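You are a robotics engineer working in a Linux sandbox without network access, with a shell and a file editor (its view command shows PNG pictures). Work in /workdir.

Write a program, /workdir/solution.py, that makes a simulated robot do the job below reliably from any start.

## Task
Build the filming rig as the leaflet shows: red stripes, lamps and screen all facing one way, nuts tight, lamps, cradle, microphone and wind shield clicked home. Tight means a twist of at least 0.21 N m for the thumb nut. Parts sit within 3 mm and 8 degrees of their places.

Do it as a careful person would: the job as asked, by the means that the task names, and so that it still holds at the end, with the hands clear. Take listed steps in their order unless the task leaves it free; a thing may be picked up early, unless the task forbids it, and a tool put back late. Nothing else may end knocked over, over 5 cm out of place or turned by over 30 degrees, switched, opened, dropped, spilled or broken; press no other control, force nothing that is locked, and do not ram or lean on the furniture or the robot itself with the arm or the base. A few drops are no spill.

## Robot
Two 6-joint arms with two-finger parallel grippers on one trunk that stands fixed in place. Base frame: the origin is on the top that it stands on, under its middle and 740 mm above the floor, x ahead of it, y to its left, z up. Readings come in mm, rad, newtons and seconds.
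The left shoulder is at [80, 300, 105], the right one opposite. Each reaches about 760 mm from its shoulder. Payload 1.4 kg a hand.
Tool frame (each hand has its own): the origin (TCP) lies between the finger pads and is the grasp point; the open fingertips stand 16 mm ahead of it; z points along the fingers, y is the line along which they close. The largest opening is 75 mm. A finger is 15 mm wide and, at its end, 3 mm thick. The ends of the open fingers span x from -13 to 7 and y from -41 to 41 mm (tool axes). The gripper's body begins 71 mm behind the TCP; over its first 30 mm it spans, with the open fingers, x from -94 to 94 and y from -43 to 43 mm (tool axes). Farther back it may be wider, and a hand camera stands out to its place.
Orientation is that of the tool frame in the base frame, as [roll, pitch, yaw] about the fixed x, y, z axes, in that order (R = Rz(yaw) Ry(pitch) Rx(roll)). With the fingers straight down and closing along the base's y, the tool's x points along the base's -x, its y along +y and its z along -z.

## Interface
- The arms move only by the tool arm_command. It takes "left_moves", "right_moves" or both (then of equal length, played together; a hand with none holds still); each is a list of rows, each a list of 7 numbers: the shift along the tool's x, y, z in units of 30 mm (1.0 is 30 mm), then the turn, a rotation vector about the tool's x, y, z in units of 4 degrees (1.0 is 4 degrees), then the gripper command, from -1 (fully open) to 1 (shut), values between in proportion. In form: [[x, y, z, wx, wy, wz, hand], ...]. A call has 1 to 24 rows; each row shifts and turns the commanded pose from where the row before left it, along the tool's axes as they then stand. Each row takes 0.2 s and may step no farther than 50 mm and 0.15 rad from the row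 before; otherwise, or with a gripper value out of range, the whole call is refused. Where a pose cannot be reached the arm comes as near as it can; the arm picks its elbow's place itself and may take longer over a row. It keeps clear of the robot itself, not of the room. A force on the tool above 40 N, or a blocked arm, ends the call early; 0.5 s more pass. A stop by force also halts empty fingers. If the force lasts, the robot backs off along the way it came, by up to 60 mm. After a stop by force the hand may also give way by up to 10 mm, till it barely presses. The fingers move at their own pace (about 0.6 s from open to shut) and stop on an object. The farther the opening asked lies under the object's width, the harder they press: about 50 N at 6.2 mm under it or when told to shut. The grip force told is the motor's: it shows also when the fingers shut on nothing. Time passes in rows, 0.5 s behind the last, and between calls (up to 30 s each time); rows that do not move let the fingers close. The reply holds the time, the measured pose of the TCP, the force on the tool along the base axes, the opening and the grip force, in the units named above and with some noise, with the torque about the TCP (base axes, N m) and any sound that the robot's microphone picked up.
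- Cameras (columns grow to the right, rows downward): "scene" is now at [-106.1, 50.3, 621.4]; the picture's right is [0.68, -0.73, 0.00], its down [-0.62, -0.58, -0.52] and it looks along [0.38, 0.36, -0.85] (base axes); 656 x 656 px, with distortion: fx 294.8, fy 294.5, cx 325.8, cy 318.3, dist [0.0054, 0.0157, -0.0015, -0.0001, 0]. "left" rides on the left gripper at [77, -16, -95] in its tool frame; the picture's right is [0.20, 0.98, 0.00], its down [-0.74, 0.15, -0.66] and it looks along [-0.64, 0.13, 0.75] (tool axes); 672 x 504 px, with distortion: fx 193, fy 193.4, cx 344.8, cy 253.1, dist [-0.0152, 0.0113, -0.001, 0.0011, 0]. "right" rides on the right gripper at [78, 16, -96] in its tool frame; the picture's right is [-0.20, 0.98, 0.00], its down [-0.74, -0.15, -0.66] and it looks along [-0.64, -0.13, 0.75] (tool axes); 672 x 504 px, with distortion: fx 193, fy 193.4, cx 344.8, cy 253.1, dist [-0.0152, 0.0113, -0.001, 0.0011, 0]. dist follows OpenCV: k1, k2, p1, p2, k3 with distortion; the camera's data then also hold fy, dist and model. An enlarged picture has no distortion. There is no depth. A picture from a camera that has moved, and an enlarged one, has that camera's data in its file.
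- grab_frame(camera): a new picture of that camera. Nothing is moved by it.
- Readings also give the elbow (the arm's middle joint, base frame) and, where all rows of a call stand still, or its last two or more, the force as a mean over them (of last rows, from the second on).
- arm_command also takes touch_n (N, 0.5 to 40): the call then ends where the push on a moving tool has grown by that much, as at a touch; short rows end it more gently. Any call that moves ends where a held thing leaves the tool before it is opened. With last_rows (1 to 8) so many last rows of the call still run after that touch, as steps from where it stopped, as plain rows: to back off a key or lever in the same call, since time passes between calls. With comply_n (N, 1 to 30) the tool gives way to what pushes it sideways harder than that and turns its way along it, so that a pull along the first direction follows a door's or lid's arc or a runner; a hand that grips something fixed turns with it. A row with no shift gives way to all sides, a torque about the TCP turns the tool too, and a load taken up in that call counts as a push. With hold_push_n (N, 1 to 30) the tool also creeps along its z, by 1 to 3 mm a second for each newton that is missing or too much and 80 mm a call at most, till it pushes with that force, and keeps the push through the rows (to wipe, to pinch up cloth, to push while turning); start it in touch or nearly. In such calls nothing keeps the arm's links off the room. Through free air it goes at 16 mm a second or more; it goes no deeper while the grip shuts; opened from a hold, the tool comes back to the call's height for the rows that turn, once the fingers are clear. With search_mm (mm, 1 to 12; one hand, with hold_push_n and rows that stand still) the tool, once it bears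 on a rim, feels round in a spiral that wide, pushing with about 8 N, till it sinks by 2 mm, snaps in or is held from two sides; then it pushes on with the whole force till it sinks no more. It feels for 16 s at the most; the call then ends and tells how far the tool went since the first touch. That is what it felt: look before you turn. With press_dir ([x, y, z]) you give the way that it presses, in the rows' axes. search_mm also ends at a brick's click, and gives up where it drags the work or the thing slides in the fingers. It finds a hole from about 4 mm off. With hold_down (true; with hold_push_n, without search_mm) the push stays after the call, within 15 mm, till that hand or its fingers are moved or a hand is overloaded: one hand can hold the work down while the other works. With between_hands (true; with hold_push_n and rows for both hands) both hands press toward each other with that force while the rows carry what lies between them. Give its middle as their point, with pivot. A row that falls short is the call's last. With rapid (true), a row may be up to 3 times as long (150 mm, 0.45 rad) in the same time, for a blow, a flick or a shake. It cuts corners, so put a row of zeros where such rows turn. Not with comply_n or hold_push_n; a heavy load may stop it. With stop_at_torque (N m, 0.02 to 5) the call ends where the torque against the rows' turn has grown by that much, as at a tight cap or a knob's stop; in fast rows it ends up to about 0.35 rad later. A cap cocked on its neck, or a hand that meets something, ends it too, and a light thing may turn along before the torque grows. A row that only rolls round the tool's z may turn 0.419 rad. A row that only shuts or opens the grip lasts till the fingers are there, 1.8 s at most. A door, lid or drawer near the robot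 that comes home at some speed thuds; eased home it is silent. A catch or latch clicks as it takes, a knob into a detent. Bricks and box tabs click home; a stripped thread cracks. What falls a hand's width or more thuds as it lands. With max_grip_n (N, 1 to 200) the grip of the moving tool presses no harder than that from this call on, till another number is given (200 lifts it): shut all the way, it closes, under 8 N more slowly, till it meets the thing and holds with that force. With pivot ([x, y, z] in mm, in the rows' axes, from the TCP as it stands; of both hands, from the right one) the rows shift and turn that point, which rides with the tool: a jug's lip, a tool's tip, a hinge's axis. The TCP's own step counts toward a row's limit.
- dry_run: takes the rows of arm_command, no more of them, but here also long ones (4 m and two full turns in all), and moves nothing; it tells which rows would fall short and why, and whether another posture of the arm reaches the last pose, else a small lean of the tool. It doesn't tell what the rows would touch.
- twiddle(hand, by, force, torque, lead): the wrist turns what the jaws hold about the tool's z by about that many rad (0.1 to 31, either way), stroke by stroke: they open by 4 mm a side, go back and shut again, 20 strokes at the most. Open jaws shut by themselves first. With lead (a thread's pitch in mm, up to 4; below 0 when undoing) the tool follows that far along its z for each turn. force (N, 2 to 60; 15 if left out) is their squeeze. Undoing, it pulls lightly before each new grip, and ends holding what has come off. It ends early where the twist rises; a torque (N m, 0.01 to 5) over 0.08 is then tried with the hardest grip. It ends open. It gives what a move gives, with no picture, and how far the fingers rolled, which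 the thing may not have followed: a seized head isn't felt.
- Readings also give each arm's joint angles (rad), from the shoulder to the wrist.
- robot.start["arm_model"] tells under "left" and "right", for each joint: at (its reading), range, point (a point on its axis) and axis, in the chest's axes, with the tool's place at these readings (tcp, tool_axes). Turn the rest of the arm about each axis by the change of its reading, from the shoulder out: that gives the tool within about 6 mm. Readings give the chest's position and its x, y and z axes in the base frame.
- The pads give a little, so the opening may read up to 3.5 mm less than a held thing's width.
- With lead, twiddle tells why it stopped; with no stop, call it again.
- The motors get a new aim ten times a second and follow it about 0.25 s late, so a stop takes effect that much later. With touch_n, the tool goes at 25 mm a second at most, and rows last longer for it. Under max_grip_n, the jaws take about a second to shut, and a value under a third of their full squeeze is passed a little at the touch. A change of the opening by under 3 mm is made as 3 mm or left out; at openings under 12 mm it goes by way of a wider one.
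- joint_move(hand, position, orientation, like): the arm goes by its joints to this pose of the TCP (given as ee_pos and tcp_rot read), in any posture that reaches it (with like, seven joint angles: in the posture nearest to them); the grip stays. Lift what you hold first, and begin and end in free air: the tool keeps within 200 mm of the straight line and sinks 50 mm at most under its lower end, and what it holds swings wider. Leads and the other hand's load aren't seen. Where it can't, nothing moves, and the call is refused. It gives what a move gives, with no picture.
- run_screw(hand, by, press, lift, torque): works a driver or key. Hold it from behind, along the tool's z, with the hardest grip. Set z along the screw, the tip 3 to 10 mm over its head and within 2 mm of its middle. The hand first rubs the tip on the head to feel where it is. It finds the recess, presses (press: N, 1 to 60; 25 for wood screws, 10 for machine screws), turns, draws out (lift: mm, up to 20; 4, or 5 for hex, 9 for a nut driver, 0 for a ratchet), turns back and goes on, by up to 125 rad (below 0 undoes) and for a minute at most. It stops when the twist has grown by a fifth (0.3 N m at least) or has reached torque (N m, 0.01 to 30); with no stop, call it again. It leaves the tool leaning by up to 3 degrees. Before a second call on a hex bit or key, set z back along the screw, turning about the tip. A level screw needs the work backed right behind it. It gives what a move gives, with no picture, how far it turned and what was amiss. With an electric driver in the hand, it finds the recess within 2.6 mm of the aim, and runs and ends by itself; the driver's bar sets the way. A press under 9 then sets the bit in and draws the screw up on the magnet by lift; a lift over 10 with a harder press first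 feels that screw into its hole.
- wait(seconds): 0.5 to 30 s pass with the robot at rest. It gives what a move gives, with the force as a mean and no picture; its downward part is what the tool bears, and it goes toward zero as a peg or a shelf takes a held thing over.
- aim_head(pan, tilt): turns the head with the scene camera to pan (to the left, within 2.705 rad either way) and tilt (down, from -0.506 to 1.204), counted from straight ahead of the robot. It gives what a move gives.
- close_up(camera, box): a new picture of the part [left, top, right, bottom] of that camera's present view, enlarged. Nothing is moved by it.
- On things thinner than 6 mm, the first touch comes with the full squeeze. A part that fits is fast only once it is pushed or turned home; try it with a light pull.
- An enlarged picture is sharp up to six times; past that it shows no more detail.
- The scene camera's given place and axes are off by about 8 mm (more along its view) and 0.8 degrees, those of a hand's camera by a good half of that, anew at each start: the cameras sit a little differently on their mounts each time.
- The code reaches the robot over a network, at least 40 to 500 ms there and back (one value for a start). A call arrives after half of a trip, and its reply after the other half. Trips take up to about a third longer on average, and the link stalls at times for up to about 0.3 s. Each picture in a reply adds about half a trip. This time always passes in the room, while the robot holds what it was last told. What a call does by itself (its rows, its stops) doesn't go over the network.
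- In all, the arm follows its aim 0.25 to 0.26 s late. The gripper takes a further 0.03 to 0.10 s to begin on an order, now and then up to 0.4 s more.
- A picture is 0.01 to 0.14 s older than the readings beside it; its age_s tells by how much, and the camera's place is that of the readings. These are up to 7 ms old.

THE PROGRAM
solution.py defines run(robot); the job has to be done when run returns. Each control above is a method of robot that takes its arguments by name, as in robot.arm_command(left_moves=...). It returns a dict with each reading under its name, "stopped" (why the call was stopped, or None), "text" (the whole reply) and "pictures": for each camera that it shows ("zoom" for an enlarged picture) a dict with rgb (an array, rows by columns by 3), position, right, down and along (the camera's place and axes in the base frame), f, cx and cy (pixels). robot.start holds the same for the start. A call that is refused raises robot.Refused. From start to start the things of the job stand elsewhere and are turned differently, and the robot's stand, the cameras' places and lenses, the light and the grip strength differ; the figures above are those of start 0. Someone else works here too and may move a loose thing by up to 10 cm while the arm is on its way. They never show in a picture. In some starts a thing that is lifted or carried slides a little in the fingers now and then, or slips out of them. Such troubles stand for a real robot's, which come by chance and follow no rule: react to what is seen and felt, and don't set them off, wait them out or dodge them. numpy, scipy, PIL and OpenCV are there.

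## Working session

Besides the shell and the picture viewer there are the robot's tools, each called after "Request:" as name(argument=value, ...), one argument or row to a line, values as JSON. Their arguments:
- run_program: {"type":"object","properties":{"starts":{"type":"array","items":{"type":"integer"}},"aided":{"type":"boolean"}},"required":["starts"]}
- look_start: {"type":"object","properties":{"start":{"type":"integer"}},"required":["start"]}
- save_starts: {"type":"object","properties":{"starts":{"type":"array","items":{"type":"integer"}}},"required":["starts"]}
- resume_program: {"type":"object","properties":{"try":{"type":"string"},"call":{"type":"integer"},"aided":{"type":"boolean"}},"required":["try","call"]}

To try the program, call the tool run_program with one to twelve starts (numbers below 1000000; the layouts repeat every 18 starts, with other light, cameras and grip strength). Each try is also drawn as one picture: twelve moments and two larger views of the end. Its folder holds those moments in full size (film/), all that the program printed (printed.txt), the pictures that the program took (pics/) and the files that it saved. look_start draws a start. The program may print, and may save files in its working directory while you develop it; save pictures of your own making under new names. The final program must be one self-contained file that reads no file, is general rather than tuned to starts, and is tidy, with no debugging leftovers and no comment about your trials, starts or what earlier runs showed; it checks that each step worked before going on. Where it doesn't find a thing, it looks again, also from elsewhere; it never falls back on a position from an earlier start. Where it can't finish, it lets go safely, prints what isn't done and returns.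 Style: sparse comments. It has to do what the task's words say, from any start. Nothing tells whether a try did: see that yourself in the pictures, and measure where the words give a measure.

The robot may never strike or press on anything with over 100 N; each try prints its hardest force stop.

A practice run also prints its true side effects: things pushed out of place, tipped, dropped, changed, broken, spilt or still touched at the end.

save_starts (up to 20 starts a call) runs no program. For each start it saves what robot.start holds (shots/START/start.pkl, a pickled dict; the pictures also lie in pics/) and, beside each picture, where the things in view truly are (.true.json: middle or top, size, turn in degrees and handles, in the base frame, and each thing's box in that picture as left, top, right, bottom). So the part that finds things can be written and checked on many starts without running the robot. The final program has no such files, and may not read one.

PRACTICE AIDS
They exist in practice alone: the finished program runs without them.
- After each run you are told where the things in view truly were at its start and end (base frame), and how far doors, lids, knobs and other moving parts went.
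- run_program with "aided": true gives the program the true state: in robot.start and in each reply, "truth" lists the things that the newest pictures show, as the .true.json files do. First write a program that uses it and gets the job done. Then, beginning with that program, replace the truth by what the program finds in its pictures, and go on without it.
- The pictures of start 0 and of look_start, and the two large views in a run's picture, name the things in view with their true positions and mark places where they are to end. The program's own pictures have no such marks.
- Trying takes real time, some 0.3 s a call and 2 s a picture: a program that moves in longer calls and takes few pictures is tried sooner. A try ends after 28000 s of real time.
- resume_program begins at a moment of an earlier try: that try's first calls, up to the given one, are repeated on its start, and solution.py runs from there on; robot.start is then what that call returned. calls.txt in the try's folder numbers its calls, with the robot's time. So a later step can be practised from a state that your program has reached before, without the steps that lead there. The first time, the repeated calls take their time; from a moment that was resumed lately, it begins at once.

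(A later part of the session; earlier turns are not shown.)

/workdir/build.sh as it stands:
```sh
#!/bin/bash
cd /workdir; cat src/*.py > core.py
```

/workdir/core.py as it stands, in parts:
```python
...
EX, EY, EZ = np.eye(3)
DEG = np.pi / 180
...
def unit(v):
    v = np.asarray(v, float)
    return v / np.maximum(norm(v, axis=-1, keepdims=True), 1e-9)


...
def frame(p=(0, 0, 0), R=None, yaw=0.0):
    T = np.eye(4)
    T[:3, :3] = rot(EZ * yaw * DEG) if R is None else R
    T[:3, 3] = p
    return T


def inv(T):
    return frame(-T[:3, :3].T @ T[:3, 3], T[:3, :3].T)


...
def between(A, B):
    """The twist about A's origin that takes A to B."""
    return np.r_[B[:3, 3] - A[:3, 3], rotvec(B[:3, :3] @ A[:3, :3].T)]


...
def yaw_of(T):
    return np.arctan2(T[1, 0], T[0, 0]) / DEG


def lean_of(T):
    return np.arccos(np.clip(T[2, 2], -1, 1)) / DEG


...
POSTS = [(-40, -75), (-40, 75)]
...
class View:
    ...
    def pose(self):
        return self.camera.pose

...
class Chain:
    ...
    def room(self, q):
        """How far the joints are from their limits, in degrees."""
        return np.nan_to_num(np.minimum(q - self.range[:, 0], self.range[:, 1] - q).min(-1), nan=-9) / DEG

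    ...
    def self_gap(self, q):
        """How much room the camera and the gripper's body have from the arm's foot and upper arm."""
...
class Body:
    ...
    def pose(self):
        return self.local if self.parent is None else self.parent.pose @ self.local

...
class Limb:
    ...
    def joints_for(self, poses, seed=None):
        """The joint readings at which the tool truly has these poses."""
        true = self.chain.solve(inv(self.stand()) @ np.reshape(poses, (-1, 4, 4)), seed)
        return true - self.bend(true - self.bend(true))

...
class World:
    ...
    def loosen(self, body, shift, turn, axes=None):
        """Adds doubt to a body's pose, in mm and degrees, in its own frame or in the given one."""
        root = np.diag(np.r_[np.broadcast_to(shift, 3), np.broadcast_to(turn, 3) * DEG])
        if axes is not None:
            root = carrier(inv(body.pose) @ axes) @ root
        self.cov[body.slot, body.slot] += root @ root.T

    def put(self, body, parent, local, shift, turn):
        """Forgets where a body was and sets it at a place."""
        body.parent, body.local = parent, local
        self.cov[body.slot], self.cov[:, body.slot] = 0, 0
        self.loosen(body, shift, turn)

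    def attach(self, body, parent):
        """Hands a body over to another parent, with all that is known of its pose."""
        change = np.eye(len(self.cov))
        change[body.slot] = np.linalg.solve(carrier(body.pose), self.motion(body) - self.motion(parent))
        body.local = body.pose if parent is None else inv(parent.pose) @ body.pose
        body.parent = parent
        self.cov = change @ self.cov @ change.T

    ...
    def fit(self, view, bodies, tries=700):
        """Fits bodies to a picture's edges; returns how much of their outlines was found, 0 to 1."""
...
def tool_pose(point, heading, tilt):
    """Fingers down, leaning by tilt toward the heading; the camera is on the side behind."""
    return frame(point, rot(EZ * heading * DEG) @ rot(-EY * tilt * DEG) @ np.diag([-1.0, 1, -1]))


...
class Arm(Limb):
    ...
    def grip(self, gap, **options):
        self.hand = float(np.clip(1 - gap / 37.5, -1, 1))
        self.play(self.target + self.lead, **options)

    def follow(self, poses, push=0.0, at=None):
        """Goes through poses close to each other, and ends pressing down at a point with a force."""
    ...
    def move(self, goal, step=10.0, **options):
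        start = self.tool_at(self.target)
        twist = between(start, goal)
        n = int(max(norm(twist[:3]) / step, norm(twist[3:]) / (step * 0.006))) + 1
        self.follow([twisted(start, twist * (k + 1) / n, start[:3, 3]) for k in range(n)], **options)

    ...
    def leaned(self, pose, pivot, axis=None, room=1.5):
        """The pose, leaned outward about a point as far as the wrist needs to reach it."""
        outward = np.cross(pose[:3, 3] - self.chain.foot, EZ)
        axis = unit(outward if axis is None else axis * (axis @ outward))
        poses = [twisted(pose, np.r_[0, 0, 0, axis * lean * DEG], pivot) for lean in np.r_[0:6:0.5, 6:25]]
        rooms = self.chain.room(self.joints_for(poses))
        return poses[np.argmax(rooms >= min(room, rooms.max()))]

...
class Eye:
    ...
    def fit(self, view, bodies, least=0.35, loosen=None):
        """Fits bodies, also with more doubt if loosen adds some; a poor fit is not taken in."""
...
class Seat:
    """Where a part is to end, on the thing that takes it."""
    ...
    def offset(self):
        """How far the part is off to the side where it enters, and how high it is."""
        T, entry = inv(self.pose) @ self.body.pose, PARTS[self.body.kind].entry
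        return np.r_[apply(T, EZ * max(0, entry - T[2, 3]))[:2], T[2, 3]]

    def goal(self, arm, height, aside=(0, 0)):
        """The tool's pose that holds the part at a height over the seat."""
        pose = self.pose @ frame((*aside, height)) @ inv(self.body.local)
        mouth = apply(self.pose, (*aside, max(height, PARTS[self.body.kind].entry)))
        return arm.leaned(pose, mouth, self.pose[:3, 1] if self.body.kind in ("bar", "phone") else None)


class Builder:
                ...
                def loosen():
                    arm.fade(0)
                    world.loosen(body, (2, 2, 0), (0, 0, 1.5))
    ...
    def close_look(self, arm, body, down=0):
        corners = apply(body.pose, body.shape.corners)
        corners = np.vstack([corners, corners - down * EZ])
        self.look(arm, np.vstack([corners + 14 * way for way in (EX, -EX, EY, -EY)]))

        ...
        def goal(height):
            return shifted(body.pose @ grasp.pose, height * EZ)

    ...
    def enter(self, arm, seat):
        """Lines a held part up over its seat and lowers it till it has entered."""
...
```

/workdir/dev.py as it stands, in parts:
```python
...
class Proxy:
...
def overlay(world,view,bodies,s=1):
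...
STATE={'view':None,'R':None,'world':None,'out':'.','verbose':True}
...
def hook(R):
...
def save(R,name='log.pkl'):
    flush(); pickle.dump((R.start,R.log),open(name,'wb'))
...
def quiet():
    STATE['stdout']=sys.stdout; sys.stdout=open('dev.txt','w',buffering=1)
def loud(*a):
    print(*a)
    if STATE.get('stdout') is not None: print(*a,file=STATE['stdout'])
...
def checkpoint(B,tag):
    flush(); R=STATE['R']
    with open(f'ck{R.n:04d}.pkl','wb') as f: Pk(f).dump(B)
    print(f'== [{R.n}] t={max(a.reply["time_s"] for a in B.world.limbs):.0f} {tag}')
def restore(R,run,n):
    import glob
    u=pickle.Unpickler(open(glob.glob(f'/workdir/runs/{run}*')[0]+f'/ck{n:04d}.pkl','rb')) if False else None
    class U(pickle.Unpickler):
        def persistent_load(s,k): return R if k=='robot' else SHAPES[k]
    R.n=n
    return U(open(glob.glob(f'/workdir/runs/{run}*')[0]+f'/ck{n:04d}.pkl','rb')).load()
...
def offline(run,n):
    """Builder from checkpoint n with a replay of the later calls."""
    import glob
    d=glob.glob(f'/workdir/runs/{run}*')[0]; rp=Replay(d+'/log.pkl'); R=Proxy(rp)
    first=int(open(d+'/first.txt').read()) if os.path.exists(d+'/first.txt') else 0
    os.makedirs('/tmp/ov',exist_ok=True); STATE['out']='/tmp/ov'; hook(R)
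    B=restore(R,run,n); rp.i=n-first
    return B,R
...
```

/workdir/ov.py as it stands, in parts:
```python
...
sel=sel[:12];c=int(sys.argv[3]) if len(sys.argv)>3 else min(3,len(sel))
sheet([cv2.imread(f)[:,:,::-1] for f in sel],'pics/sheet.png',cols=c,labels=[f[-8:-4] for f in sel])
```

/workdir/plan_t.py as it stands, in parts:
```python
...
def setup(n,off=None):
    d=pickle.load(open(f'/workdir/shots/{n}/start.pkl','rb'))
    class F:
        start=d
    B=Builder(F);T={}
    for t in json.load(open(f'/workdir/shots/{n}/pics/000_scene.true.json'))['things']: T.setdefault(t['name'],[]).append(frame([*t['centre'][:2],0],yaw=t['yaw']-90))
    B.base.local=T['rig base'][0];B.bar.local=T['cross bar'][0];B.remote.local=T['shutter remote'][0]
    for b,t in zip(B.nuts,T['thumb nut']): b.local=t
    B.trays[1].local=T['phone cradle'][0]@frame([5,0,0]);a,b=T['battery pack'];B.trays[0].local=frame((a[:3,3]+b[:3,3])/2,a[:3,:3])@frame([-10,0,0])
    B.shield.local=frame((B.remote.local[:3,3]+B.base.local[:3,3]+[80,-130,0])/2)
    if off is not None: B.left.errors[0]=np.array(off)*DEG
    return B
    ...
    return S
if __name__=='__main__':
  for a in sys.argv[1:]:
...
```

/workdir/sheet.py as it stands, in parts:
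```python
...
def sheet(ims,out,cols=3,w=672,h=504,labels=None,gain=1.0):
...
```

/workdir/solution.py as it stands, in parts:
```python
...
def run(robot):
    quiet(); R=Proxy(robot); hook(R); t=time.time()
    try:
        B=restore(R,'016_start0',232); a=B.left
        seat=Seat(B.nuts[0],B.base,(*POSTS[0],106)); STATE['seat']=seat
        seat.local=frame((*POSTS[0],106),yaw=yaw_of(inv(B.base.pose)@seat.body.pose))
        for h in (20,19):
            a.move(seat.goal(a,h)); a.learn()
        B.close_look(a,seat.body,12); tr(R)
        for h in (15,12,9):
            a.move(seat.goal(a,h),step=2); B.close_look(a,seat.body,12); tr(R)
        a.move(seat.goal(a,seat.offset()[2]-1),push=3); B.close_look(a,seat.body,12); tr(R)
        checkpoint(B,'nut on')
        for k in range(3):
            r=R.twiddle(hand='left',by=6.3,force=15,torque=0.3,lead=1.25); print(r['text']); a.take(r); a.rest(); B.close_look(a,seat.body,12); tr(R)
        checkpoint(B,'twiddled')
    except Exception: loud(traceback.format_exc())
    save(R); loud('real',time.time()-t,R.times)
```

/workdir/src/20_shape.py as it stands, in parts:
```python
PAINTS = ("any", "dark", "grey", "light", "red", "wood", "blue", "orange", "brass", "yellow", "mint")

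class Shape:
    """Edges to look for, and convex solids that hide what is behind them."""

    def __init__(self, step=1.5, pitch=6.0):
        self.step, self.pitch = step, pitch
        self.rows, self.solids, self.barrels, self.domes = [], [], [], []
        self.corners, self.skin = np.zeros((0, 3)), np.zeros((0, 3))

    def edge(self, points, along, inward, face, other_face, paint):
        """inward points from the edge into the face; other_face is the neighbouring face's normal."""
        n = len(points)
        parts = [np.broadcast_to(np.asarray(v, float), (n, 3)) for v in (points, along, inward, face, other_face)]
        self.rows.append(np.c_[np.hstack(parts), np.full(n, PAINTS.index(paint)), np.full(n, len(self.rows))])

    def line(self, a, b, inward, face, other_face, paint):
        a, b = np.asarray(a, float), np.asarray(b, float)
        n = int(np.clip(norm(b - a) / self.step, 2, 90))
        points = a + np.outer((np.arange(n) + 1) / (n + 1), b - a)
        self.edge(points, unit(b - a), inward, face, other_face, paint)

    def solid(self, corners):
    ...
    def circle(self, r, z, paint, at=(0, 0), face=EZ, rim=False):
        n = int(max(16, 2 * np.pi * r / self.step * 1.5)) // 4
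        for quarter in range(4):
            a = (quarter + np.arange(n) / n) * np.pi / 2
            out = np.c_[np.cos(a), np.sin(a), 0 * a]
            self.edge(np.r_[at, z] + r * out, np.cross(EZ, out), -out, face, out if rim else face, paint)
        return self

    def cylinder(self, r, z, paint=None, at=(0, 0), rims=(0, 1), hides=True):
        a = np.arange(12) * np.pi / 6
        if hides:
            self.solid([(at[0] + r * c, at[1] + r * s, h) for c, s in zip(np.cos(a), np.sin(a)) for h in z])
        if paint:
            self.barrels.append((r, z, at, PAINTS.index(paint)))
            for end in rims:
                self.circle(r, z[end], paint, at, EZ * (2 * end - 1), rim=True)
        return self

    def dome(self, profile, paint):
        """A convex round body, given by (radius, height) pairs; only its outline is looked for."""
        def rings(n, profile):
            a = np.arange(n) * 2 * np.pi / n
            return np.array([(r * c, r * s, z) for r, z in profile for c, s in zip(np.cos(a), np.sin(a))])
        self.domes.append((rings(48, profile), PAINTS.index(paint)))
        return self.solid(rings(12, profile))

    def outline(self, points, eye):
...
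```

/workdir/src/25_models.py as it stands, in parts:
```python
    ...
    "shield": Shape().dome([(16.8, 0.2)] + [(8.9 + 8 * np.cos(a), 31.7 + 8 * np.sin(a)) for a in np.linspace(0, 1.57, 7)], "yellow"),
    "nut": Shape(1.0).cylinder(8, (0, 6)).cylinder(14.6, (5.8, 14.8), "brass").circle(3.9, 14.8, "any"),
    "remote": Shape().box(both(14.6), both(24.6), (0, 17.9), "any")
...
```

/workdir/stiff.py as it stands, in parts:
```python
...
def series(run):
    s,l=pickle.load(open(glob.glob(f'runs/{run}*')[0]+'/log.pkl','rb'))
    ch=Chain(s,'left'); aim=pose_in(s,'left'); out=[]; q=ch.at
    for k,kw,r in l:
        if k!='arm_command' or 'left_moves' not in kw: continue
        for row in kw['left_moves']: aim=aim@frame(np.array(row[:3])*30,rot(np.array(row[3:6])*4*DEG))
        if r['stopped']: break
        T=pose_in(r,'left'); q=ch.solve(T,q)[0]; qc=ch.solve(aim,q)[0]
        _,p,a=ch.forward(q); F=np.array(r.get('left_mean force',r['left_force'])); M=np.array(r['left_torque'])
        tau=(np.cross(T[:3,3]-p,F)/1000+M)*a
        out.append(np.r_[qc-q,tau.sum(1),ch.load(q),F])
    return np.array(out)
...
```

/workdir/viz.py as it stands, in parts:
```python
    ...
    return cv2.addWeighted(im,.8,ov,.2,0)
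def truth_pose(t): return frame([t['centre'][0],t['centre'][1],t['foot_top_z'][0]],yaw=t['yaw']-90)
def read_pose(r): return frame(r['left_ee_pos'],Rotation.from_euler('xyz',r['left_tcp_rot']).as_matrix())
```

View /workdir/runs/017_start0/film/08_448s.png

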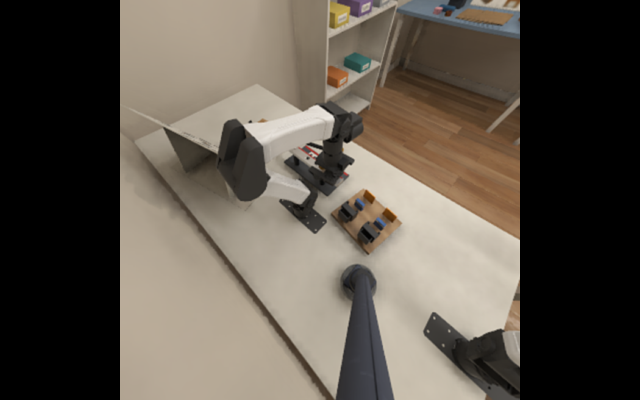

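```bash
cd /workdir; python3 - <<'E'
p='src/20_shape.py'; s=open(p).read()
s=s.replace('''    def dome(self, profile, paint):
        """A convex round body, given by (radius, height) pairs; only its outline is looked for."""
        def rings(n, profile):
            a = np.arange(n) * 2 * np.pi / n
            return np.array([(r * c, r * s, z) for r, z in profile for c, s in zip(np.cos(a), np.sin(a))])
        self.domes.append((rings(48, profile), PAINTS.index(paint)))
        return self.solid(rings(12, profile))
''','''    def dome(self, profile, paint, sides=48):
        """A convex round body, given by (radius, height) pairs; only its outline is looked for."""
        self.domes.append((np.vstack([polygon(r, z, sides) for r, z in profile]), PAINTS.index(paint)))
        return self.solid(np.vstack([polygon(r, z, 12) for r, z in profile]))
''')
s=s.replace('''class Shape:''','''def polygon(r, z, sides):
    a = (np.arange(sides) + 0.5) * 2 * np.pi / sides
    return np.c_[r * np.cos(a), r * np.sin(a), np.full(sides, z)]


class Shape:''')
open(p,'w').write(s)
E
./build.sh; cat > t11.py <<'E'
from dev import *
def nut_shape(r=15,z0=6,z1=15,c=0.5,hole=4.4,rim=0.5):
    s=Shape(1.0).cylinder(8,(0,6)).dome([(r-c,z0),(r,z0+c),(r,z1-c),(r-c,z1)],'brass',12).circle(hole,z1,'any')
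    ring=polygon(r-rim,z1,12)
    s.edge(np.vstack([a+np.outer((.15,.38,.62,.85),b-a) for a,b in zip(ring,np.roll(ring,-1,0))]),np.repeat(unit(np.roll(ring,-1,0)-ring),4,0),-np.repeat(unit((ring+np.roll(ring,-1,0))*(1,1,0)),4,0),EZ,np.repeat(unit((ring+np.roll(ring,-1,0))*(1,1,0)),4,0),'brass')
    return s
if __name__=='__main__':
    B,R=offline('016_start0',232); a=B.left; nut=B.nuts[0]; w=B.world; STATE['verbose']=0
    view=B.view
    print(inv(a.pose)@nut.pose)
    ims=[]
    for kw in ({},dict(z0=5.5),dict(z0=5),dict(z0=4.5),dict(z0=5,c=0.3,rim=.3),dict(z0=5,c=0.7,rim=.7)):
        nut.shape=nut_shape(**kw)
        w.put(nut,a.tool,inv(tool_pose((0,0,20),0,0)),3,3)
        sh=w.fit(view,[nut]); w.loosen(nut,.5,1); sh=w.fit(view,[nut])
        T=inv(tool_pose((0,0,20),0,0)); d=between(T,nut.local); print(kw,round(sh,2),d[:3],d[3:]/DEG,(inv(B.base.pose)@nut.pose)[:3,3]-(*POSTS[0],106),lean_of(nut.pose))
        ims.append(overlay(w,view,[nut],2)[300:850,400:1000])
    from sheet import sheet; sheet(ims,'pics/sheet.png',cols=3)
E
python3 t11.py
```

```text
[[-0.26 -0.96 -0.05  2.62]
 [-0.97  0.26 -0.   -0.17]
 [ 0.01  0.05 -1.   17.65]
 [ 0.    0.    0.    1.  ]]
{} 0.82 [ 1.68  0.19 -1.83] [-1.15 -1.25 -5.38] [ 1.21 -0.92 21.18] 4.266193292705515
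{'z0': 5.5} 0.84 [ 0.9   0.27 -1.  ] [-0.67 -1.7  -4.74] [ 1.99 -0.64 20.39] 4.645475752219324
{'z0': 5} 0.84 [ 0.68  0.32 -0.71] [-0.34 -0.86 -4.81] [ 2.2  -0.53 20.11] 3.789078615275221
{'z0': 4.5} 0.85 [ 0.09  0.42 -0.16] [ 0.03 -1.15 -4.82] [ 2.78 -0.28 19.59] 4.101520137643995
{'z0': 5, 'c': 0.3, 'rim': 0.3} 0.86 [ 0.38  0.37 -0.15] [ 0.   -0.38 -4.69] [ 2.51 -0.39 19.57] 3.32479989419573
{'z0': 5, 'c': 0.7, 'rim': 0.7} 0.84 [ 1.47  0.18 -1.87] [-0.71 -0.52 -5.83] [ 1.42 -0.88 21.24] 3.4712927818702513
```

View /workdir/pics/sheet.png

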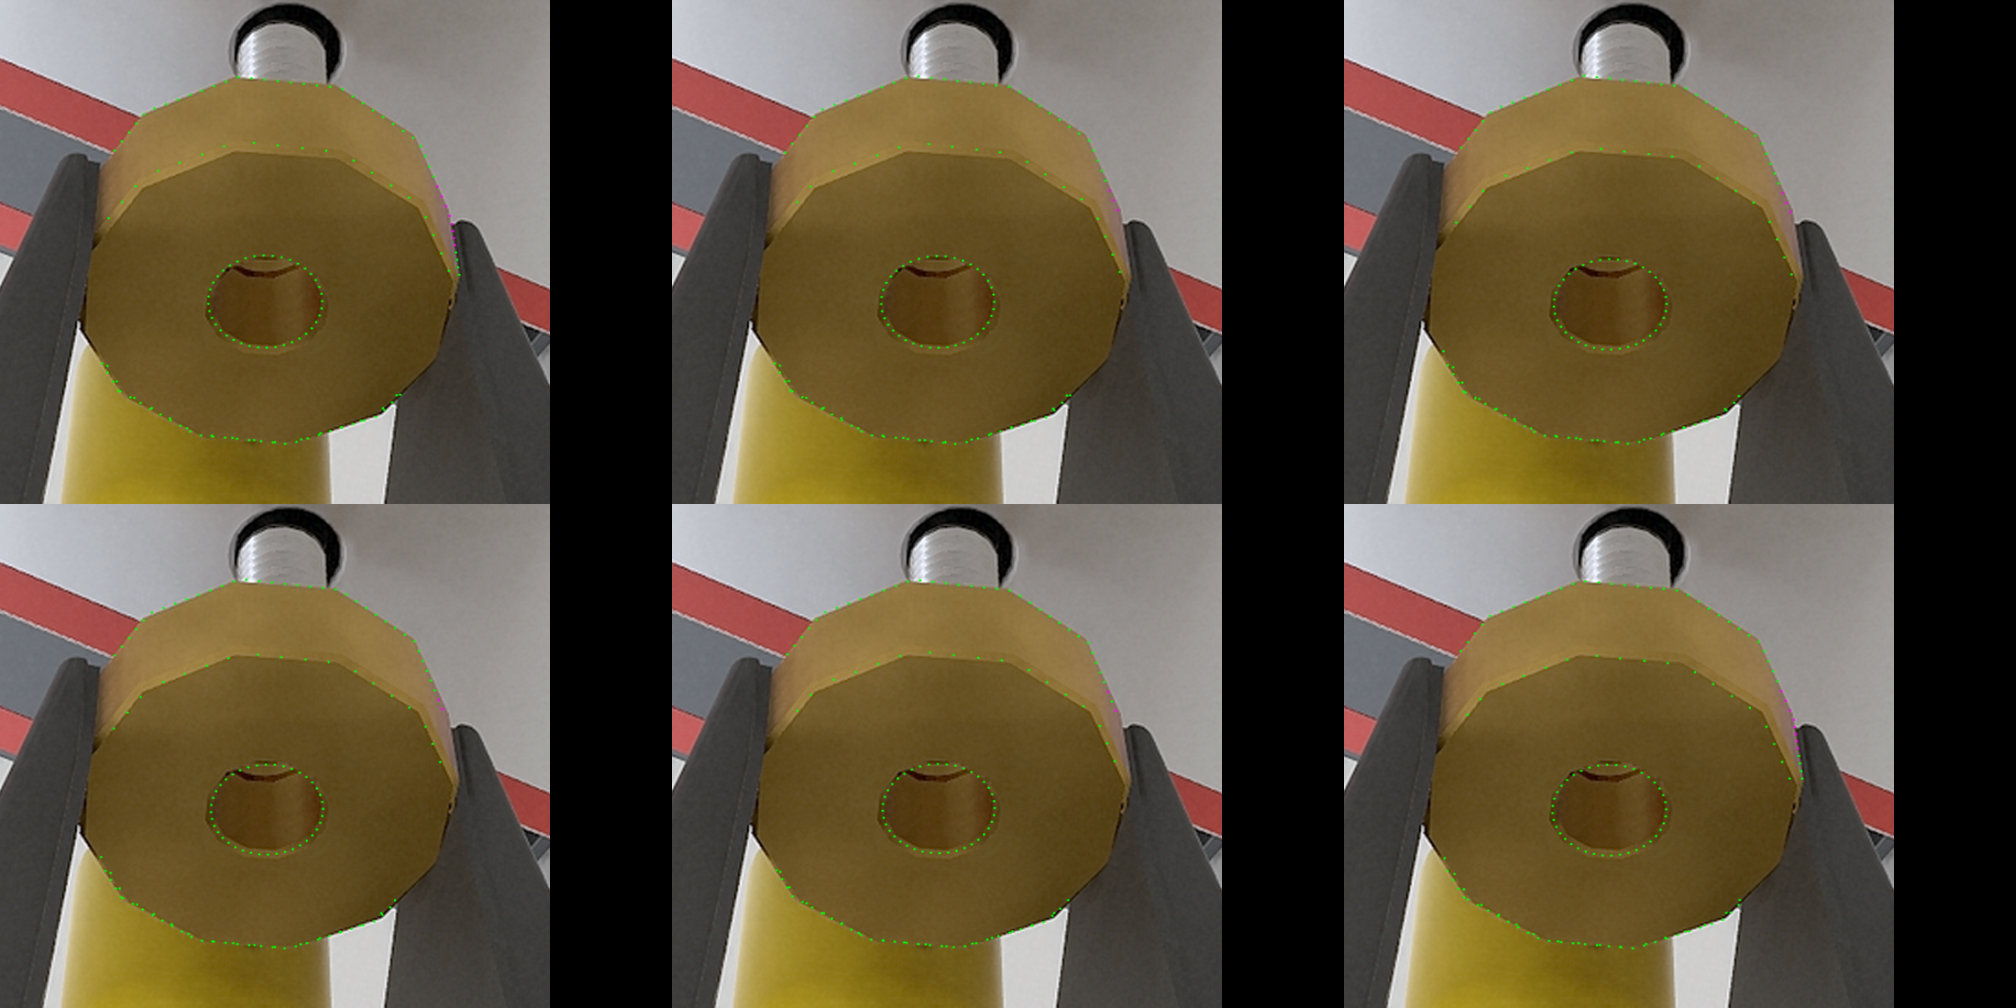

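```bash
cd /workdir; python3 - <<'E'
p='src/20_shape.py'; s=open(p).read()
s=s.replace('''    def cylinder(self''','''    def rim(self, r, z, paint, sides):
        """The upper edges of a prism."""
        ring = polygon(r, z, sides)
        for a, b in zip(ring, np.roll(ring, -1, 0)):
            out = unit((a + b) * (1, 1, 0))
            self.line(a, b, -out, EZ, out, paint)
        return self

    def cylinder(self''')
open(p,'w').write(s)
p='src/25_models.py'; s=open(p).read()
s=s.replace('''Shape(1.0).cylinder(8, (0, 6)).cylinder(14.6, (5.8, 14.8), "brass").circle(3.9, 14.8, "any"),''','''Shape(1.0).cylinder(8, (0, 5)).dome([(14.5, 5), (15, 5.5), (15, 14.5), (14.5, 15)], "brass", 12)
                     .rim(14.55, 15, "brass", 12).circle(4.5, 15, "any"),''')
open(p,'w').write(s)
E
./build.sh; cat > t12.py <<'E'
from plan_t import *
B=setup(2); a=B.left
for j4 in (-5,0,5):
  a.errors=a.errors*0; a.errors[0]=np.array([0,0,0,j4,0,0])*DEG
  for y in (225,275,325,375,425,475):
    for z in (127,135,143):
        hs=np.arange(-180,181,10)
        q=a.joints_for([tool_pose((200,y,z),h,0) for h in hs]); room=a.chain.room(q); gap=a.chain.self_gap(q)
        print(f'{j4:3d} {y} {z}',''.join('x' if not g>3 else '#' if r>4 else '+' if r>1 else '0' if r>-1 else str(min(9,int(-r))) for r,g in zip(room,np.nan_to_num(gap))))
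E
python3 t12.py
```

```text
 -5 225 127 99100+++++###########+++++00179999999
 -5 225 135 99321000++++++++++++++++0011279999999
 -5 225 143 994332100000++++++++00001223479999999
 -5 275 127 999732100+++++++++++++++++00123799999
 -5 275 135 999754321000+++++++++++00012345799999
 -5 275 143 9997654332110000000000011233456799999
 -5 325 127 99999732100+++++++++++++++++001237999
 -5 325 135 99999754321000+++++++++++000123457999
 -5 325 143 9999976543321100000000000112334567999
 -5 375 127 99999997100+++++###########+++++00199
 -5 375 135 9999999721100++++++++++++++++00012399
 -5 375 143 99999997432210000++++++++000001233499
 -5 425 127 9999999992+++###################++++9
 -5 425 135 99999999920++++++###########++++++009
 -5 425 143 99999999921000+++++++++++++++++000019
 -5 475 127 09999999993#########################0
 -5 475 135 09999999993++#####################++0
 -5 475 143 09999999993+++++++++++++++++++++++++0
  0 225 127 990#########################+79999999
  0 225 135 990++#####################+++79999999
  0 225 143 990++++#################++++079999999
  0 275 127 9997+++#####################+++799999
  0 275 135 999700+++#################+++00799999
  0 275 143 9997100+++++###########+++++001799999
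  0 325 127 999997+++#####################+++7999
  0 325 135 99999700+++#################+++007999
  0 325 143 999997100+++++###########+++++0017999
  0 375 127 99999997+#########################099
  0 375 135 99999997+++#####################++099
  0 375 143 999999970++++#################++++099
  0 425 127 9999999992#########################+9
  0 425 135 9999999992#########################+9
  0 425 143 9999999992+########################+9
  0 475 127 09999999993#########################0
  0 475 135 09999999993#########################0
  0 475 143 09999999993#########################0
  5 225 127 990##########################79999999
  5 225 135 990##########################79999999
  5 225 143 990##########################79999999
  5 275 127 9997###########################799999
  5 275 135 9997###########################799999
  5 275 143 9997+#########################+799999
  5 325 127 999997###########################7999
  5 325 135 999997###########################7999
  5 325 143 999997+#########################+7999
  5 375 127 99999997##########################099
  5 375 135 99999997##########################099
  5 375 143 99999997##########################099
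  5 425 127 9999999992#########################+9
  5 425 135 9999999992#########################+9
  5 425 143 9999999992#########################+9
  5 475 127 09999999993#########################0
  5 475 135 09999999993#########################0
  5 475 143 09999999993#########################0
```

```bash
cd /workdir; cat > solution.py <<'E'
import sys; sys.path.insert(0,'/workdir')
from dev import *
def tr(R,name='thumb nut'):
    print('   truth',[(t['centre'],t['yaw'],t['tilt'],t['foot_top_z']) for t in R.last_truth if t['name']==name and t['centre'][2]>50],[(t['centre'],t['yaw']) for t in R.last_truth if t['name']=='rig base'])
def run(robot):
    quiet(); R=Proxy(robot); hook(R); t=time.time()
    try:
        B=restore(R,'016_start0',232); a=B.left; w=B.world; nut=B.nuts[0]
        w.put(nut,a.tool,inv(tool_pose((0,0,20),0,0)),(1,.3,1),(1,1,6))
        seat=Seat(nut,B.base,(*POSTS[0],106)); STATE['seat']=seat
        seat.local=frame((*POSTS[0],106),yaw=yaw_of(inv(B.base.pose)@seat.body.pose))
        B.close_look(a,nut,12); tr(R)
        B.enter(a,seat); B.close_look(a,nut,12); tr(R)
        a.move(seat.goal(a,6),step=2); B.close_look(a,nut,12); tr(R)
        checkpoint(B,'nut on')
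        post=seat.pose[:3,3]; bearing=np.arctan2(*(post-a.chain.foot)[1::-1])/DEG
        def at(h,z):
            p=seat.pose[:3,3]+(z+20)*EZ
            return a.leaned(tool_pose(p,bearing+h,0),p-10*EZ)
        def turn(h0,h1,z0,z1,**o):
            n=int(abs(h1-h0)/7.5)+1
            a.follow([at(h,z) for h,z in zip(np.linspace(h0,h1,n+1)[1:],np.linspace(z0,z1,n+1)[1:])],**o)
            print('      torque',a.reply['left_torque'],'lag',((a.target-a.q)/DEG).round(1))
        h=np.arctan2(-a.pose[0,1],a.pose[1,1])/DEG-bearing; z=seat.offset()[2]
        turn(h,-60,z-1,z-2)
        for k in range(6):
            w.attach(nut,B.base); a.grip(42); turn(-60,60,z,z)
            w.put(nut,B.base,frame((*POSTS[0],106+z),yaw=yaw_of(nut.local)),(.2,.2,1),(.3,.3,8)); B.close_look(a,nut,8); tr(R); z=seat.offset()[2]; print('   z',z,yaw_of(nut.local))
            a.move(at(60,z)); a.grip(0,max_grip_n=12); w.attach(nut,a.tool); turn(60,-60,z,z-0.5)
        checkpoint(B,'strokes')
    except Exception: loud(traceback.format_exc())
    save(R); loud('real',time.time()-t,R.times)
E
```

```text
(no output)
```

Request:
resume_program(
  try="016_start0",
  call=232,
  aided=true,
)

```text
start 0: the program ran to its end; ended at 474 s after 50 calls; force stops 0; side effects: rig nut0 is still touched; picture: runs/018_start0/film.png
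truly, at the start (base frame, mm): rig base middle [240.0, 400.0, 61.0], turned 90.0 degrees; cross bar middle [395.0, 383.0, 7.0], turned 87.0 degrees; spacer tube middle [272.0, 727.0, 44.0], turned 98.0 degrees; battery pack middle [195.0, 55.0, 31.0], turned 82.0 degrees; warm filter middle [245.0, 48.0, 35.0], turned 82.0 degrees; spacer tube middle [263.0, 788.0, 44.0], turned 98.0 degrees; battery pack middle [209.0, 150.0, 31.0], turned 82.0 degrees; warm filter middle [258.0, 143.0, 35.0], turned 82.0 degrees; smartphone middle [158.0, 710.0, 40.0], turned 98.0 degrees; shutter remote middle [393.0, 79.0, 9.0], turned 61.0 degrees; thumb nut middle [447.0, 617.0, 8.0], turned 83.0 degrees; video lamp middle [132.0, 64.0, 44.0], turned 82.0 degrees; thumb nut middle [398.0, 697.0, 8.0], turned 105.0 degrees; video lamp middle [146.0, 159.0, 44.0], turned 82.0 degrees; phone cradle middle [213.0, 718.0, 45.0], turned 98.0 degrees; stick microphone middle [281.0, 665.0, 49.0], turned 98.0 degrees
truly, at the end (base frame, mm): rig base middle [240.0, 400.0, 61.0], turned 90.0 degrees; cross bar middle [199.0, 400.0, 99.0], turned 90.0 degrees; spacer tube middle [200.0, 326.0, 52.0], turned 75.0 degrees; battery pack middle [195.0, 55.0, 31.0], turned 82.0 degrees; warm filter middle [245.0, 48.0, 35.0], turned 82.0 degrees; spacer tube middle [201.0, 475.0, 52.0], turned 75.0 degrees; battery pack middle [209.0, 150.0, 31.0], turned 82.0 degrees; warm filter middle [258.0, 143.0, 35.0], turned 82.0 degrees; smartphone middle [158.0, 710.0, 40.0], turned 98.0 degrees; shutter remote middle [270.0, 445.0, 21.0], turned 89.0 degrees; thumb nut middle [200.0, 325.0, 118.0], turned -50.0 degrees; video lamp middle [132.0, 64.0, 44.0], turned 82.0 degrees; thumb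 nut middle [399.0, 392.0, 8.0], turned 90.0 degrees; video lamp middle [146.0, 159.0, 44.0], turned 82.0 degrees; phone cradle middle [213.0, 718.0, 45.0], turned 98.0 degrees; stick microphone middle [270.0, 350.0, 55.0], turned 75.0 degrees
real 147.4690878391266 {'close_up': array([11. , 14.2]), 'arm_command': array([ 38.  , 124.08]), 'grab_frame': array([1.  , 1.36])}
```

```bash
cd /workdir; cat runs/018_start0/dev.txt | cut -c1-220 
```

```text
   [233] fit base+6 0.76 moved [0.2 0.2 0. ] 0.0deg 0.3s
   [233] fit nut+0 0.88 moved [-1.  -0.   1.5] 7.8deg 0.0s
   truth [([201.0, 325.0, 133.0], 9.0, 3, [125.0, 142.0])] [([240.0, 400.0, 61.0], 90.0)]
  [234] t380 run/enter/travel at [219. 320. 155.] F [-1.  0. -3.] gap 28.8 OFF [ 0.1  0.1 30.3] [ 0.5 -2.8  0.2]
   [235] fit base+6 0.79 moved [ 0.3 -2.1 -0.1] 0.3deg 0.4s
   [235] fit nut+0 0.86 moved [-0.  -0.  -0.1] 0.5deg 0.0s
  [236] t383 enter/move/follow at [221. 321. 150.] F [-1.  0. -1.] gap 28.8 OFF [ 1.6  0.6 25.3] [ 0.1 -0.8 -0.1]
   [237] fit base+6 0.74 moved [-0.1  0.  -0. ] 0.0deg 0.3s
   [237] fit nut+0 0.88 moved [-0.1 -0.   0.1] 0.7deg 0.0s
  [238] t384 enter/move/follow at [219. 319. 145.] F [0. 0. 0.] gap 28.8 OFF [-0.6 -0.1 20.9] [0.1 0.3 0.3]
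   [239] fit base+6 0.73 moved [ 0.4  0.2 -0.2] 0.1deg 0.3s
   [239] fit nut+0 0.88 moved [-0.1  0.   0.1] 0.3deg 0.0s
  [240] t386 enter/move/follow at [219. 320. 141.] F [0. 0. 0.] gap 28.8 OFF [-0.8  0.2 17.1] [-0.1  0.4  0.1]
  [241] t387 enter/move/follow at [219. 320. 142.] F [1. 1. 1.] gap 28.8 OFF [-0.3  0.2 17.4] [ 0.1 -0.  -0.1]
  [242] t389 enter/move/follow at [220. 319. 134.] F [1. 2. 1.] gap 28.8 OFF [ 0.2 -1.  10. ] [-0.  -0.  -0.2]
   [243] fit base+6 0.74 moved [ 0.6 -0.  -0. ] 0.1deg 0.3s
   [243] fit nut+0 0.88 moved [-0.  0. -0.] 0.2deg 0.1s
   truth [([200.0, 325.0, 122.0], 1.0, 0, [115.0, 130.0])] [([240.0, 400.0, 61.0], 90.0)]
  [244] t391 run/move/follow at [220. 319. 133.] F [3. 1. 4.] gap 28.7 OFF [-0.3 -0.9  8.5] [-0.1 -0.1 -0.1]
   [245] fit base+6 0.73 moved [-0.  -0.1 -0.2] 0.1deg 0.3s
   [245] fit nut+0 0.88 moved [ 0.  0. -0.] 0.1deg 0.0s
   truth [([200.0, 325.0, 121.0], 0.0, 0, [113.0, 129.0])] [([240.0, 400.0, 61.0], 90.0)]
== [245] t=391 nut on
  [246] t394 run/turn/follow at [219. 317. 133.] F [2. 0. 0.] gap 28.7 OFF [-0.2 -1.6  8.5] [ -0.1  -0.8 -58.2]
      torque [-0.1, 0.13, 0.06] lag [ 0.1 -0.1  0.2 -0.1  0.6 -0.2]
  [247] t395 <module>/run/grip at [220. 318. 133.] F [ 0. -0.  0.] gap 41.7
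  [248] t400 run/turn/follow at [221. 318. 135.] F [ 1. -1. -1.] gap 41.7
      torque [0.01, 0.01, -0.01] lag [-0.5 -0.   0.1  0.5  0.3  0.3]
   [249] fit base+7 0.77 moved [-1.   1.   0.7] 0.2deg 0.4s
   truth [([200.0, 325.0, 121.0], -58.0, 0, [113.0, 128.0])] [([240.0, 400.0, 61.0], 90.0)]
   z 8.216775271725211 -42.84940579172281
  [250] t401 run/move/follow at [222. 318. 134.] F [1. 0. 0.] gap 41.7
  [251] t403 <module>/run/grip at [219. 318. 134.] F [-0.  0.  0.] gap 29.3
  [252] t407 run/turn/follow at [219. 318. 134.] F [ 1. -1.  1.] gap 29.3 OFF [ 0.8 -2.5  7.6] [   0.4   -0.3 -177.1]
      torque [0.02, 0.04, 0.05] lag [-0.1 -0.  -0.   0.2  0.6 -0.5]
  [253] t409 <module>/run/grip at [218. 318. 134.] F [ 0. -0. -1.] gap 42.3
  [254] t413 run/turn/follow at [221. 318. 134.] F [ 1. -0.  1.] gap 42.3
      torque [0.04, -0.02, -0.05] lag [-0.3 -0.2  0.2  0.4  0.4  0.5]
   [255] fit base+7 0.75 moved [-1.1  0.8  0.5] 0.1deg 0.4s
   truth [([200.0, 325.0, 120.0], -177.0, 0, [113.0, 128.0])] [([240.0, 400.0, 61.0], 90.0)]
   z 7.792726207955042 -162.29085186680047
  [256] t415 run/move/follow at [221. 319. 133.] F [2. 1. 1.] gap 42.3
  [257] t416 <module>/run/grip at [219. 319. 134.] F [ 1. -0.  0.] gap 29.4
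  [258] t421 run/turn/follow at [219. 317. 133.] F [-0. -1.  2.] gap 29.4 OFF [ 1.1 -2.4  7.3] [-0.6 -0.5 63.6]
      torque [0.01, 0.03, 0.05] lag [-0.  -0.1  0.2  0.3  0.9 -0.5]
  [259] t422 <module>/run/grip at [219. 317. 134.] F [-0.  0. -0.] gap 42.4
  [260] t426 run/turn/follow at [220. 318. 134.] F [ 0.  0. -0.] gap 42.4
      torque [0.01, -0.02, -0.04] lag [-0.2 -0.   0.1  0.4  0.5  0.5]
   [261] fit base+7 0.76 moved [-1.   0.9  0.7] 0.2deg 0.4s
   truth [([200.0, 325.0, 120.0], 64.0, 0, [112.0, 127.0])] [([240.0, 400.0, 61.0], 90.0)]
   z 7.393852050056282 78.59202726516622
  [262] t428 run/move/follow at [222. 319. 133.] F [ 0. -0.  1.] gap 42.4
  [263] t430 <module>/run/grip at [220. 319. 134.] F [-0.  0.  0.] gap 29.3
  [264] t434 run/turn/follow at [219. 317. 133.] F [ 1. -1. -0.] gap 29.3 OFF [ 1.3 -2.5  7.2] [ -0.2  -0.6 -55.7]
      torque [0.1, -0.02, 0.06] lag [-0.   0.   0.1  0.2  1.  -0.2]
  [265] t435 <module>/run/grip at [220. 318. 133.] F [-0. -0.  0.] gap 42.3
  [266] t440 run/turn/follow at [221. 318. 134.] F [ 1. -0.  0.] gap 42.3
      torque [-0.01, 0.0, -0.03] lag [-0.3  0.1  0.2  0.5  0.4  0.3]
   [267] fit base+7 0.76 moved [-1.3  0.9  0.4] 0.2deg 0.4s
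   truth [([200.0, 325.0, 120.0], -55.0, 0, [112.0, 127.0])] [([240.0, 400.0, 61.0], 90.0)]
   z 6.952390544895721 -40.487636640000126
  [268] t441 run/move/follow at [221. 318. 133.] F [1. 1. 1.] gap 42.3
  [269] t443 <module>/run/grip at [219. 318. 133.] F [1. 0. 0.] gap 29.4
  [270] t447 run/turn/follow at [218. 318. 132.] F [ 0. -1.  0.] gap 29.4 OFF [ 1.2 -2.1  6.4] [   0.5   -0.3 -174.7]
      torque [0.06, -0.04, 0.03] lag [ 0.  -0.  -0.   0.3  0.8 -0.4]
  [271] t448 <module>/run/grip at [219. 318. 132.] F [-0.  0. -0.] gap 42.4
  [272] t452 run/turn/follow at [222. 317. 133.] F [1. 0. 1.] gap 42.4
      torque [0.05, -0.02, 0.04] lag [-0.9 -0.1  0.1  0.5  0.1 -0.5]
   [273] fit base+7 0.76 moved [-1.   0.4  0.3] 0.1deg 0.3s
   truth [([200.0, 325.0, 119.0], -174.0, 0, [112.0, 127.0])] [([240.0, 400.0, 61.0], 90.0)]
   z 6.477250839783835 -159.22318356050488
  [274] t454 run/move/follow at [223. 317. 133.] F [ 0. -0.  1.] gap 42.4
  [275] t456 <module>/run/grip at [219. 318. 132.] F [1. 0. 0.] gap 29.5
  [276] t460 run/turn/follow at [219. 318. 132.] F [1. 1. 0.] gap 29.5 OFF [ 1.4 -2.4  5.9] [ 0.4 -0.1 66.9]
      torque [-0.09, 0.02, 0.05] lag [-0.3 -0.3  0.2  0.1  0.3 -0.9]
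  [277] t462 <module>/run/grip at [219. 318. 132.] F [-0.  0. -0.] gap 42.6
  [278] t466 run/turn/follow at [222. 318. 133.] F [2. 1. 1.] gap 42.6
      torque [-0.04, 0.01, -0.04] lag [-0.4 -0.3  0.4  0.4  0.4  0.1]
   [279] fit base+7 0.76 moved [-1.1  0.7  0.4] 0.2deg 0.3s
   truth [([200.0, 325.0, 119.0], 68.0, 0, [111.0, 126.0])] [([240.0, 400.0, 61.0], 90.0)]
   z 6.0721644808362925 82.82099273973448
  [280] t468 run/move/follow at [222. 318. 133.] F [ 1. -1. -0.] gap 42.6
  [281] t470 <module>/run/grip at [219. 318. 132.] F [ 0. -0. -0.] gap 29.5
  [282] t474 run/turn/follow at [219. 318. 132.] F [0. 0. 2.] gap 29.5 OFF [ 1.4 -1.8  5.6] [  0.3  -0.1 -50.9]
      torque [-0.06, -0.07, 0.07] lag [-0.3 -0.1  0.1  0.2  0.2 -0.8]
== [282] t=474 strokes
real 147.4690878391266 {'close_up': array([11. , 14.2]), 'arm_command': array([ 38.  , 124.08]), 'grab_frame': array([1.  , 1.36])}
```

```bash
cd /workdir; cat > solution.py <<'E'
import sys; sys.path.insert(0,'/workdir')
from dev import *
def tr(R,name='thumb nut'):
    print('   truth',[(t['centre'],t['yaw'],t['tilt'],t['foot_top_z']) for t in R.last_truth if t['name']==name and t['centre'][2]>50],[(t['centre'],t['yaw']) for t in R.last_truth if t['name'] in('rig base','cross bar')])
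def run(robot):
    quiet(); R=Proxy(robot); hook(R); t=time.time()
    try:
        B=restore(R,'018_start0',282); a=B.left; w=B.world; nut=B.nuts[0]
        seat=Seat(nut,B.base,(*POSTS[0],106))
        post=seat.pose[:3,3]; bearing=np.arctan2(*(post-a.chain.foot)[1::-1])/DEG
        def at(h,z):
            p=seat.pose[:3,3]+(z+20)*EZ
            return a.leaned(tool_pose(p,bearing+h,0),p-10*EZ)
        def turn(h0,h1,z0,z1,**o):
            n=int(abs(h1-h0)/7.5)+1
            a.follow([at(h,z) for h,z in zip(np.linspace(h0,h1,n+1)[1:],np.linspace(z0,z1,n+1)[1:])],**o)
            print('      torque',a.reply['left_torque'],'lag',((a.target-a.q)/DEG).round(1),'grip',a.reply['left_grasp_force'])
        h=-60; z=5.6
        for k in range(12):
            w.attach(nut,B.base); a.grip(42); turn(h,75,z,z); h=-75
            w.put(nut,B.base,frame((*POSTS[0],106+z),yaw=yaw_of(nut.local)),(.2,.2,1),(.3,.3,8)); B.close_look(a,nut,8); tr(R); z=seat.offset()[2]; print('   z',z,yaw_of(nut.local))
            checkpoint(B,'open')
            a.grip(0,max_grip_n=12); w.attach(nut,a.tool); turn(75,-75,z,z-0.5)
            if abs(a.reply['left_torque'][2])>0.2: break
        B.close_look(a,nut,8); tr(R)
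        checkpoint(B,'strokes')
    except Exception: loud(traceback.format_exc())
    save(R); loud('real',time.time()-t,R.times)
E
```

```text
(no output)
```

Request:
resume_program(
  try="018_start0",
  call=282,
  aided=true,
)

```text
start 0: the program ran to its end; ended at 628 s after 55 calls; force stops 0; side effects: none; picture: runs/019_start0/film.png
truly, at the start (base frame, mm): rig base middle [240.0, 400.0, 61.0], turned 90.0 degrees; cross bar middle [395.0, 383.0, 7.0], turned 87.0 degrees; spacer tube middle [272.0, 727.0, 44.0], turned 98.0 degrees; battery pack middle [195.0, 55.0, 31.0], turned 82.0 degrees; warm filter middle [245.0, 48.0, 35.0], turned 82.0 degrees; spacer tube middle [263.0, 788.0, 44.0], turned 98.0 degrees; battery pack middle [209.0, 150.0, 31.0], turned 82.0 degrees; warm filter middle [258.0, 143.0, 35.0], turned 82.0 degrees; smartphone middle [158.0, 710.0, 40.0], turned 98.0 degrees; shutter remote middle [393.0, 79.0, 9.0], turned 61.0 degrees; thumb nut middle [447.0, 617.0, 8.0], turned 83.0 degrees; video lamp middle [132.0, 64.0, 44.0], turned 82.0 degrees; thumb nut middle [398.0, 697.0, 8.0], turned 105.0 degrees; video lamp middle [146.0, 159.0, 44.0], turned 82.0 degrees; phone cradle middle [213.0, 718.0, 45.0], turned 98.0 degrees; stick microphone middle [281.0, 665.0, 49.0], turned 98.0 degrees
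truly, at the end (base frame, mm): rig base middle [240.0, 400.0, 61.0], turned 90.0 degrees; cross bar middle [199.0, 400.0, 99.0], turned 90.0 degrees; spacer tube middle [200.0, 325.0, 52.0], turned 75.0 degrees; battery pack middle [195.0, 55.0, 31.0], turned 82.0 degrees; warm filter middle [245.0, 48.0, 35.0], turned 82.0 degrees; spacer tube middle [201.0, 475.0, 52.0], turned 75.0 degrees; battery pack middle [209.0, 150.0, 31.0], turned 82.0 degrees; warm filter middle [258.0, 143.0, 35.0], turned 82.0 degrees; smartphone middle [158.0, 710.0, 40.0], turned 98.0 degrees; shutter remote middle [270.0, 445.0, 21.0], turned 89.0 degrees; thumb nut middle [200.0, 325.0, 113.0], turned -19.0 degrees; video lamp middle [132.0, 64.0, 44.0], turned 82.0 degrees; thumb nut middle [399.0, 392.0, 8.0], turned 90.0 degrees; video lamp middle [146.0, 159.0, 44.0], turned 82.0 degrees; phone cradle middle [213.0, 718.0, 45.0], turned 98.0 degrees; stick microphone middle [270.0, 350.0, 55.0], turned 75.0 degrees
Traceback (most recent call last):
  File "solution.py", line 23, in run
    a.grip(0,max_grip_n=12); w.attach(nut,a.tool); turn(75,-75,z,z-0.5)
                                                   ~~~~^^^^^^^^^^^^^^^^
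  File "solution.py", line 16, in turn
    a.follow([at(h,z) for h,z in zip(np.linspace(h0,h1,n+1)[1:],np.linspace(z0,z1,n+1)[1:])],**o)
    ~~~~~~~~^^^^^^^^^^^^^^^^^^^^^^^^^^^^^^^^^^^^^^^^^^^^^^^^^^^^^^^^^^^^^^^^^^^^^^^^^^^^^^^^^^^^^
  File "/workdir/core.py", line 870, in follow
    self.play(q)
    ~~~~~~~~~^^^
  File "/workdir/dev.py", line 65, in play2
    try: play(s,*a,**k)
         ~~~~^^^^^^^^^^
  File "/workdir/core.py", line 853, in play
    raise Trouble(self.reply["stopped"])
core.Trouble: stopped in row 21 (left hand): the held thing left the tool; the commanded pose is now the measured one

real 283.945778131485 {'arm_command': array([ 44.  , 264.69]), 'close_up': array([11.  , 13.83])}
```

```bash
cd /workdir; cat runs/019_start0/dev.txt | cut -c1-220 | tail -42
```

```text
   truth [([200.0, 325.0, 114.0], -171.0, 0, [107.0, 122.0])] [([240.0, 400.0, 61.0], 90.0), ([199.0, 400.0, 99.0], 90.0)]
   z 1.8091960205091908 -156.0594997241526
== [325] t=590 open
  [326] t593 <module>/run/grip at [219. 315. 130.] F [-0. -0.  0.] gap 28.8
  [327] t598 run/turn/follow at [218. 319. 128.] F [2. 0. 1.] gap 28.8
      torque [0.06, -0.05, 0.05] lag [-0.5 -0.4  0.4 -0.4 -0.4 -0.9] grip 9.4
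  [328] t599 <module>/run/grip at [218. 319. 128.] F [-0.  0. -1.] gap 41.9
  [329] t604 run/turn/follow at [221. 316. 129.] F [2. 1. 1.] gap 41.9
      torque [0.0, -0.06, -0.03] lag [-1.1  0.2  0.1  0.4  0.5 -0.7] grip 0.0
   truth [([200.0, 325.0, 114.0], 39.0, 0, [106.0, 121.0])] [([240.0, 400.0, 61.0], 90.0), ([199.0, 400.0, 99.0], 90.0)]
   z 1.0203031295993412 54.021251455881014
== [330] t=604 open
  [331] t607 <module>/run/grip at [219. 315. 128.] F [ 0. -0. -0.] gap 28.8
  [332] t612 run/turn/follow at [219. 316. 128.] F [-2. -2. -1.] gap 29.0
      torque [0.09, -0.08, 0.15] lag [-0.6 -0.6  0.8 -0.2  0.7 -1.8] grip 10.0
  [333] t613 <module>/run/grip at [220. 315. 128.] F [1. 0. 0.] gap 41.9
  [334] t618 run/turn/follow at [222. 316. 128.] F [0. 1. 0.] gap 41.9
      torque [-0.06, 0.04, -0.03] lag [-1.2 -0.3  0.3  0.4  0.4 -0.6] grip 0.0
   truth [([200.0, 325.0, 113.0], -17.0, 0, [106.0, 121.0])] [([240.0, 400.0, 61.0], 90.0), ([199.0, 400.0, 99.0], 90.0)]
   z 1.08803456315691 -92.50119818057674
== [335] t=618 open
  [336] t620 <module>/run/grip at [219. 315. 128.] F [0. 1. 0.] gap 29.3
   [337] STOP stopped in row 21 (left hand): the held thing left the tool; the commanded pose is now the measured one
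  [337] t628 run/turn/follow at [224. 295. 125.] F [-1. -1.  0.] gap 0.0 stopped in row 21 (left hand): the held thing left the tool; the commanded pose is now the measured one
Traceback (most recent call last):
  File "solution.py", line 23, in run
    a.grip(0,max_grip_n=12); w.attach(nut,a.tool); turn(75,-75,z,z-0.5)
                                                   ~~~~^^^^^^^^^^^^^^^^
  File "solution.py", line 16, in turn
    a.follow([at(h,z) for h,z in zip(np.linspace(h0,h1,n+1)[1:],np.linspace(z0,z1,n+1)[1:])],**o)
    ~~~~~~~~^^^^^^^^^^^^^^^^^^^^^^^^^^^^^^^^^^^^^^^^^^^^^^^^^^^^^^^^^^^^^^^^^^^^^^^^^^^^^^^^^^^^^
  File "/workdir/core.py", line 870, in follow
    self.play(q)
    ~~~~~~~~~^^^
  File "/workdir/dev.py", line 65, in play2
    try: play(s,*a,**k)
         ~~~~^^^^^^^^^^
  File "/workdir/core.py", line 853, in play
    raise Trouble(self.reply["stopped"])
core.Trouble: stopped in row 21 (left hand): the held thing left the tool; the commanded pose is now the measured one

real 283.945778131485 {'arm_command': array([ 44.  , 264.69]), 'close_up': array([11.  , 13.83])}
```

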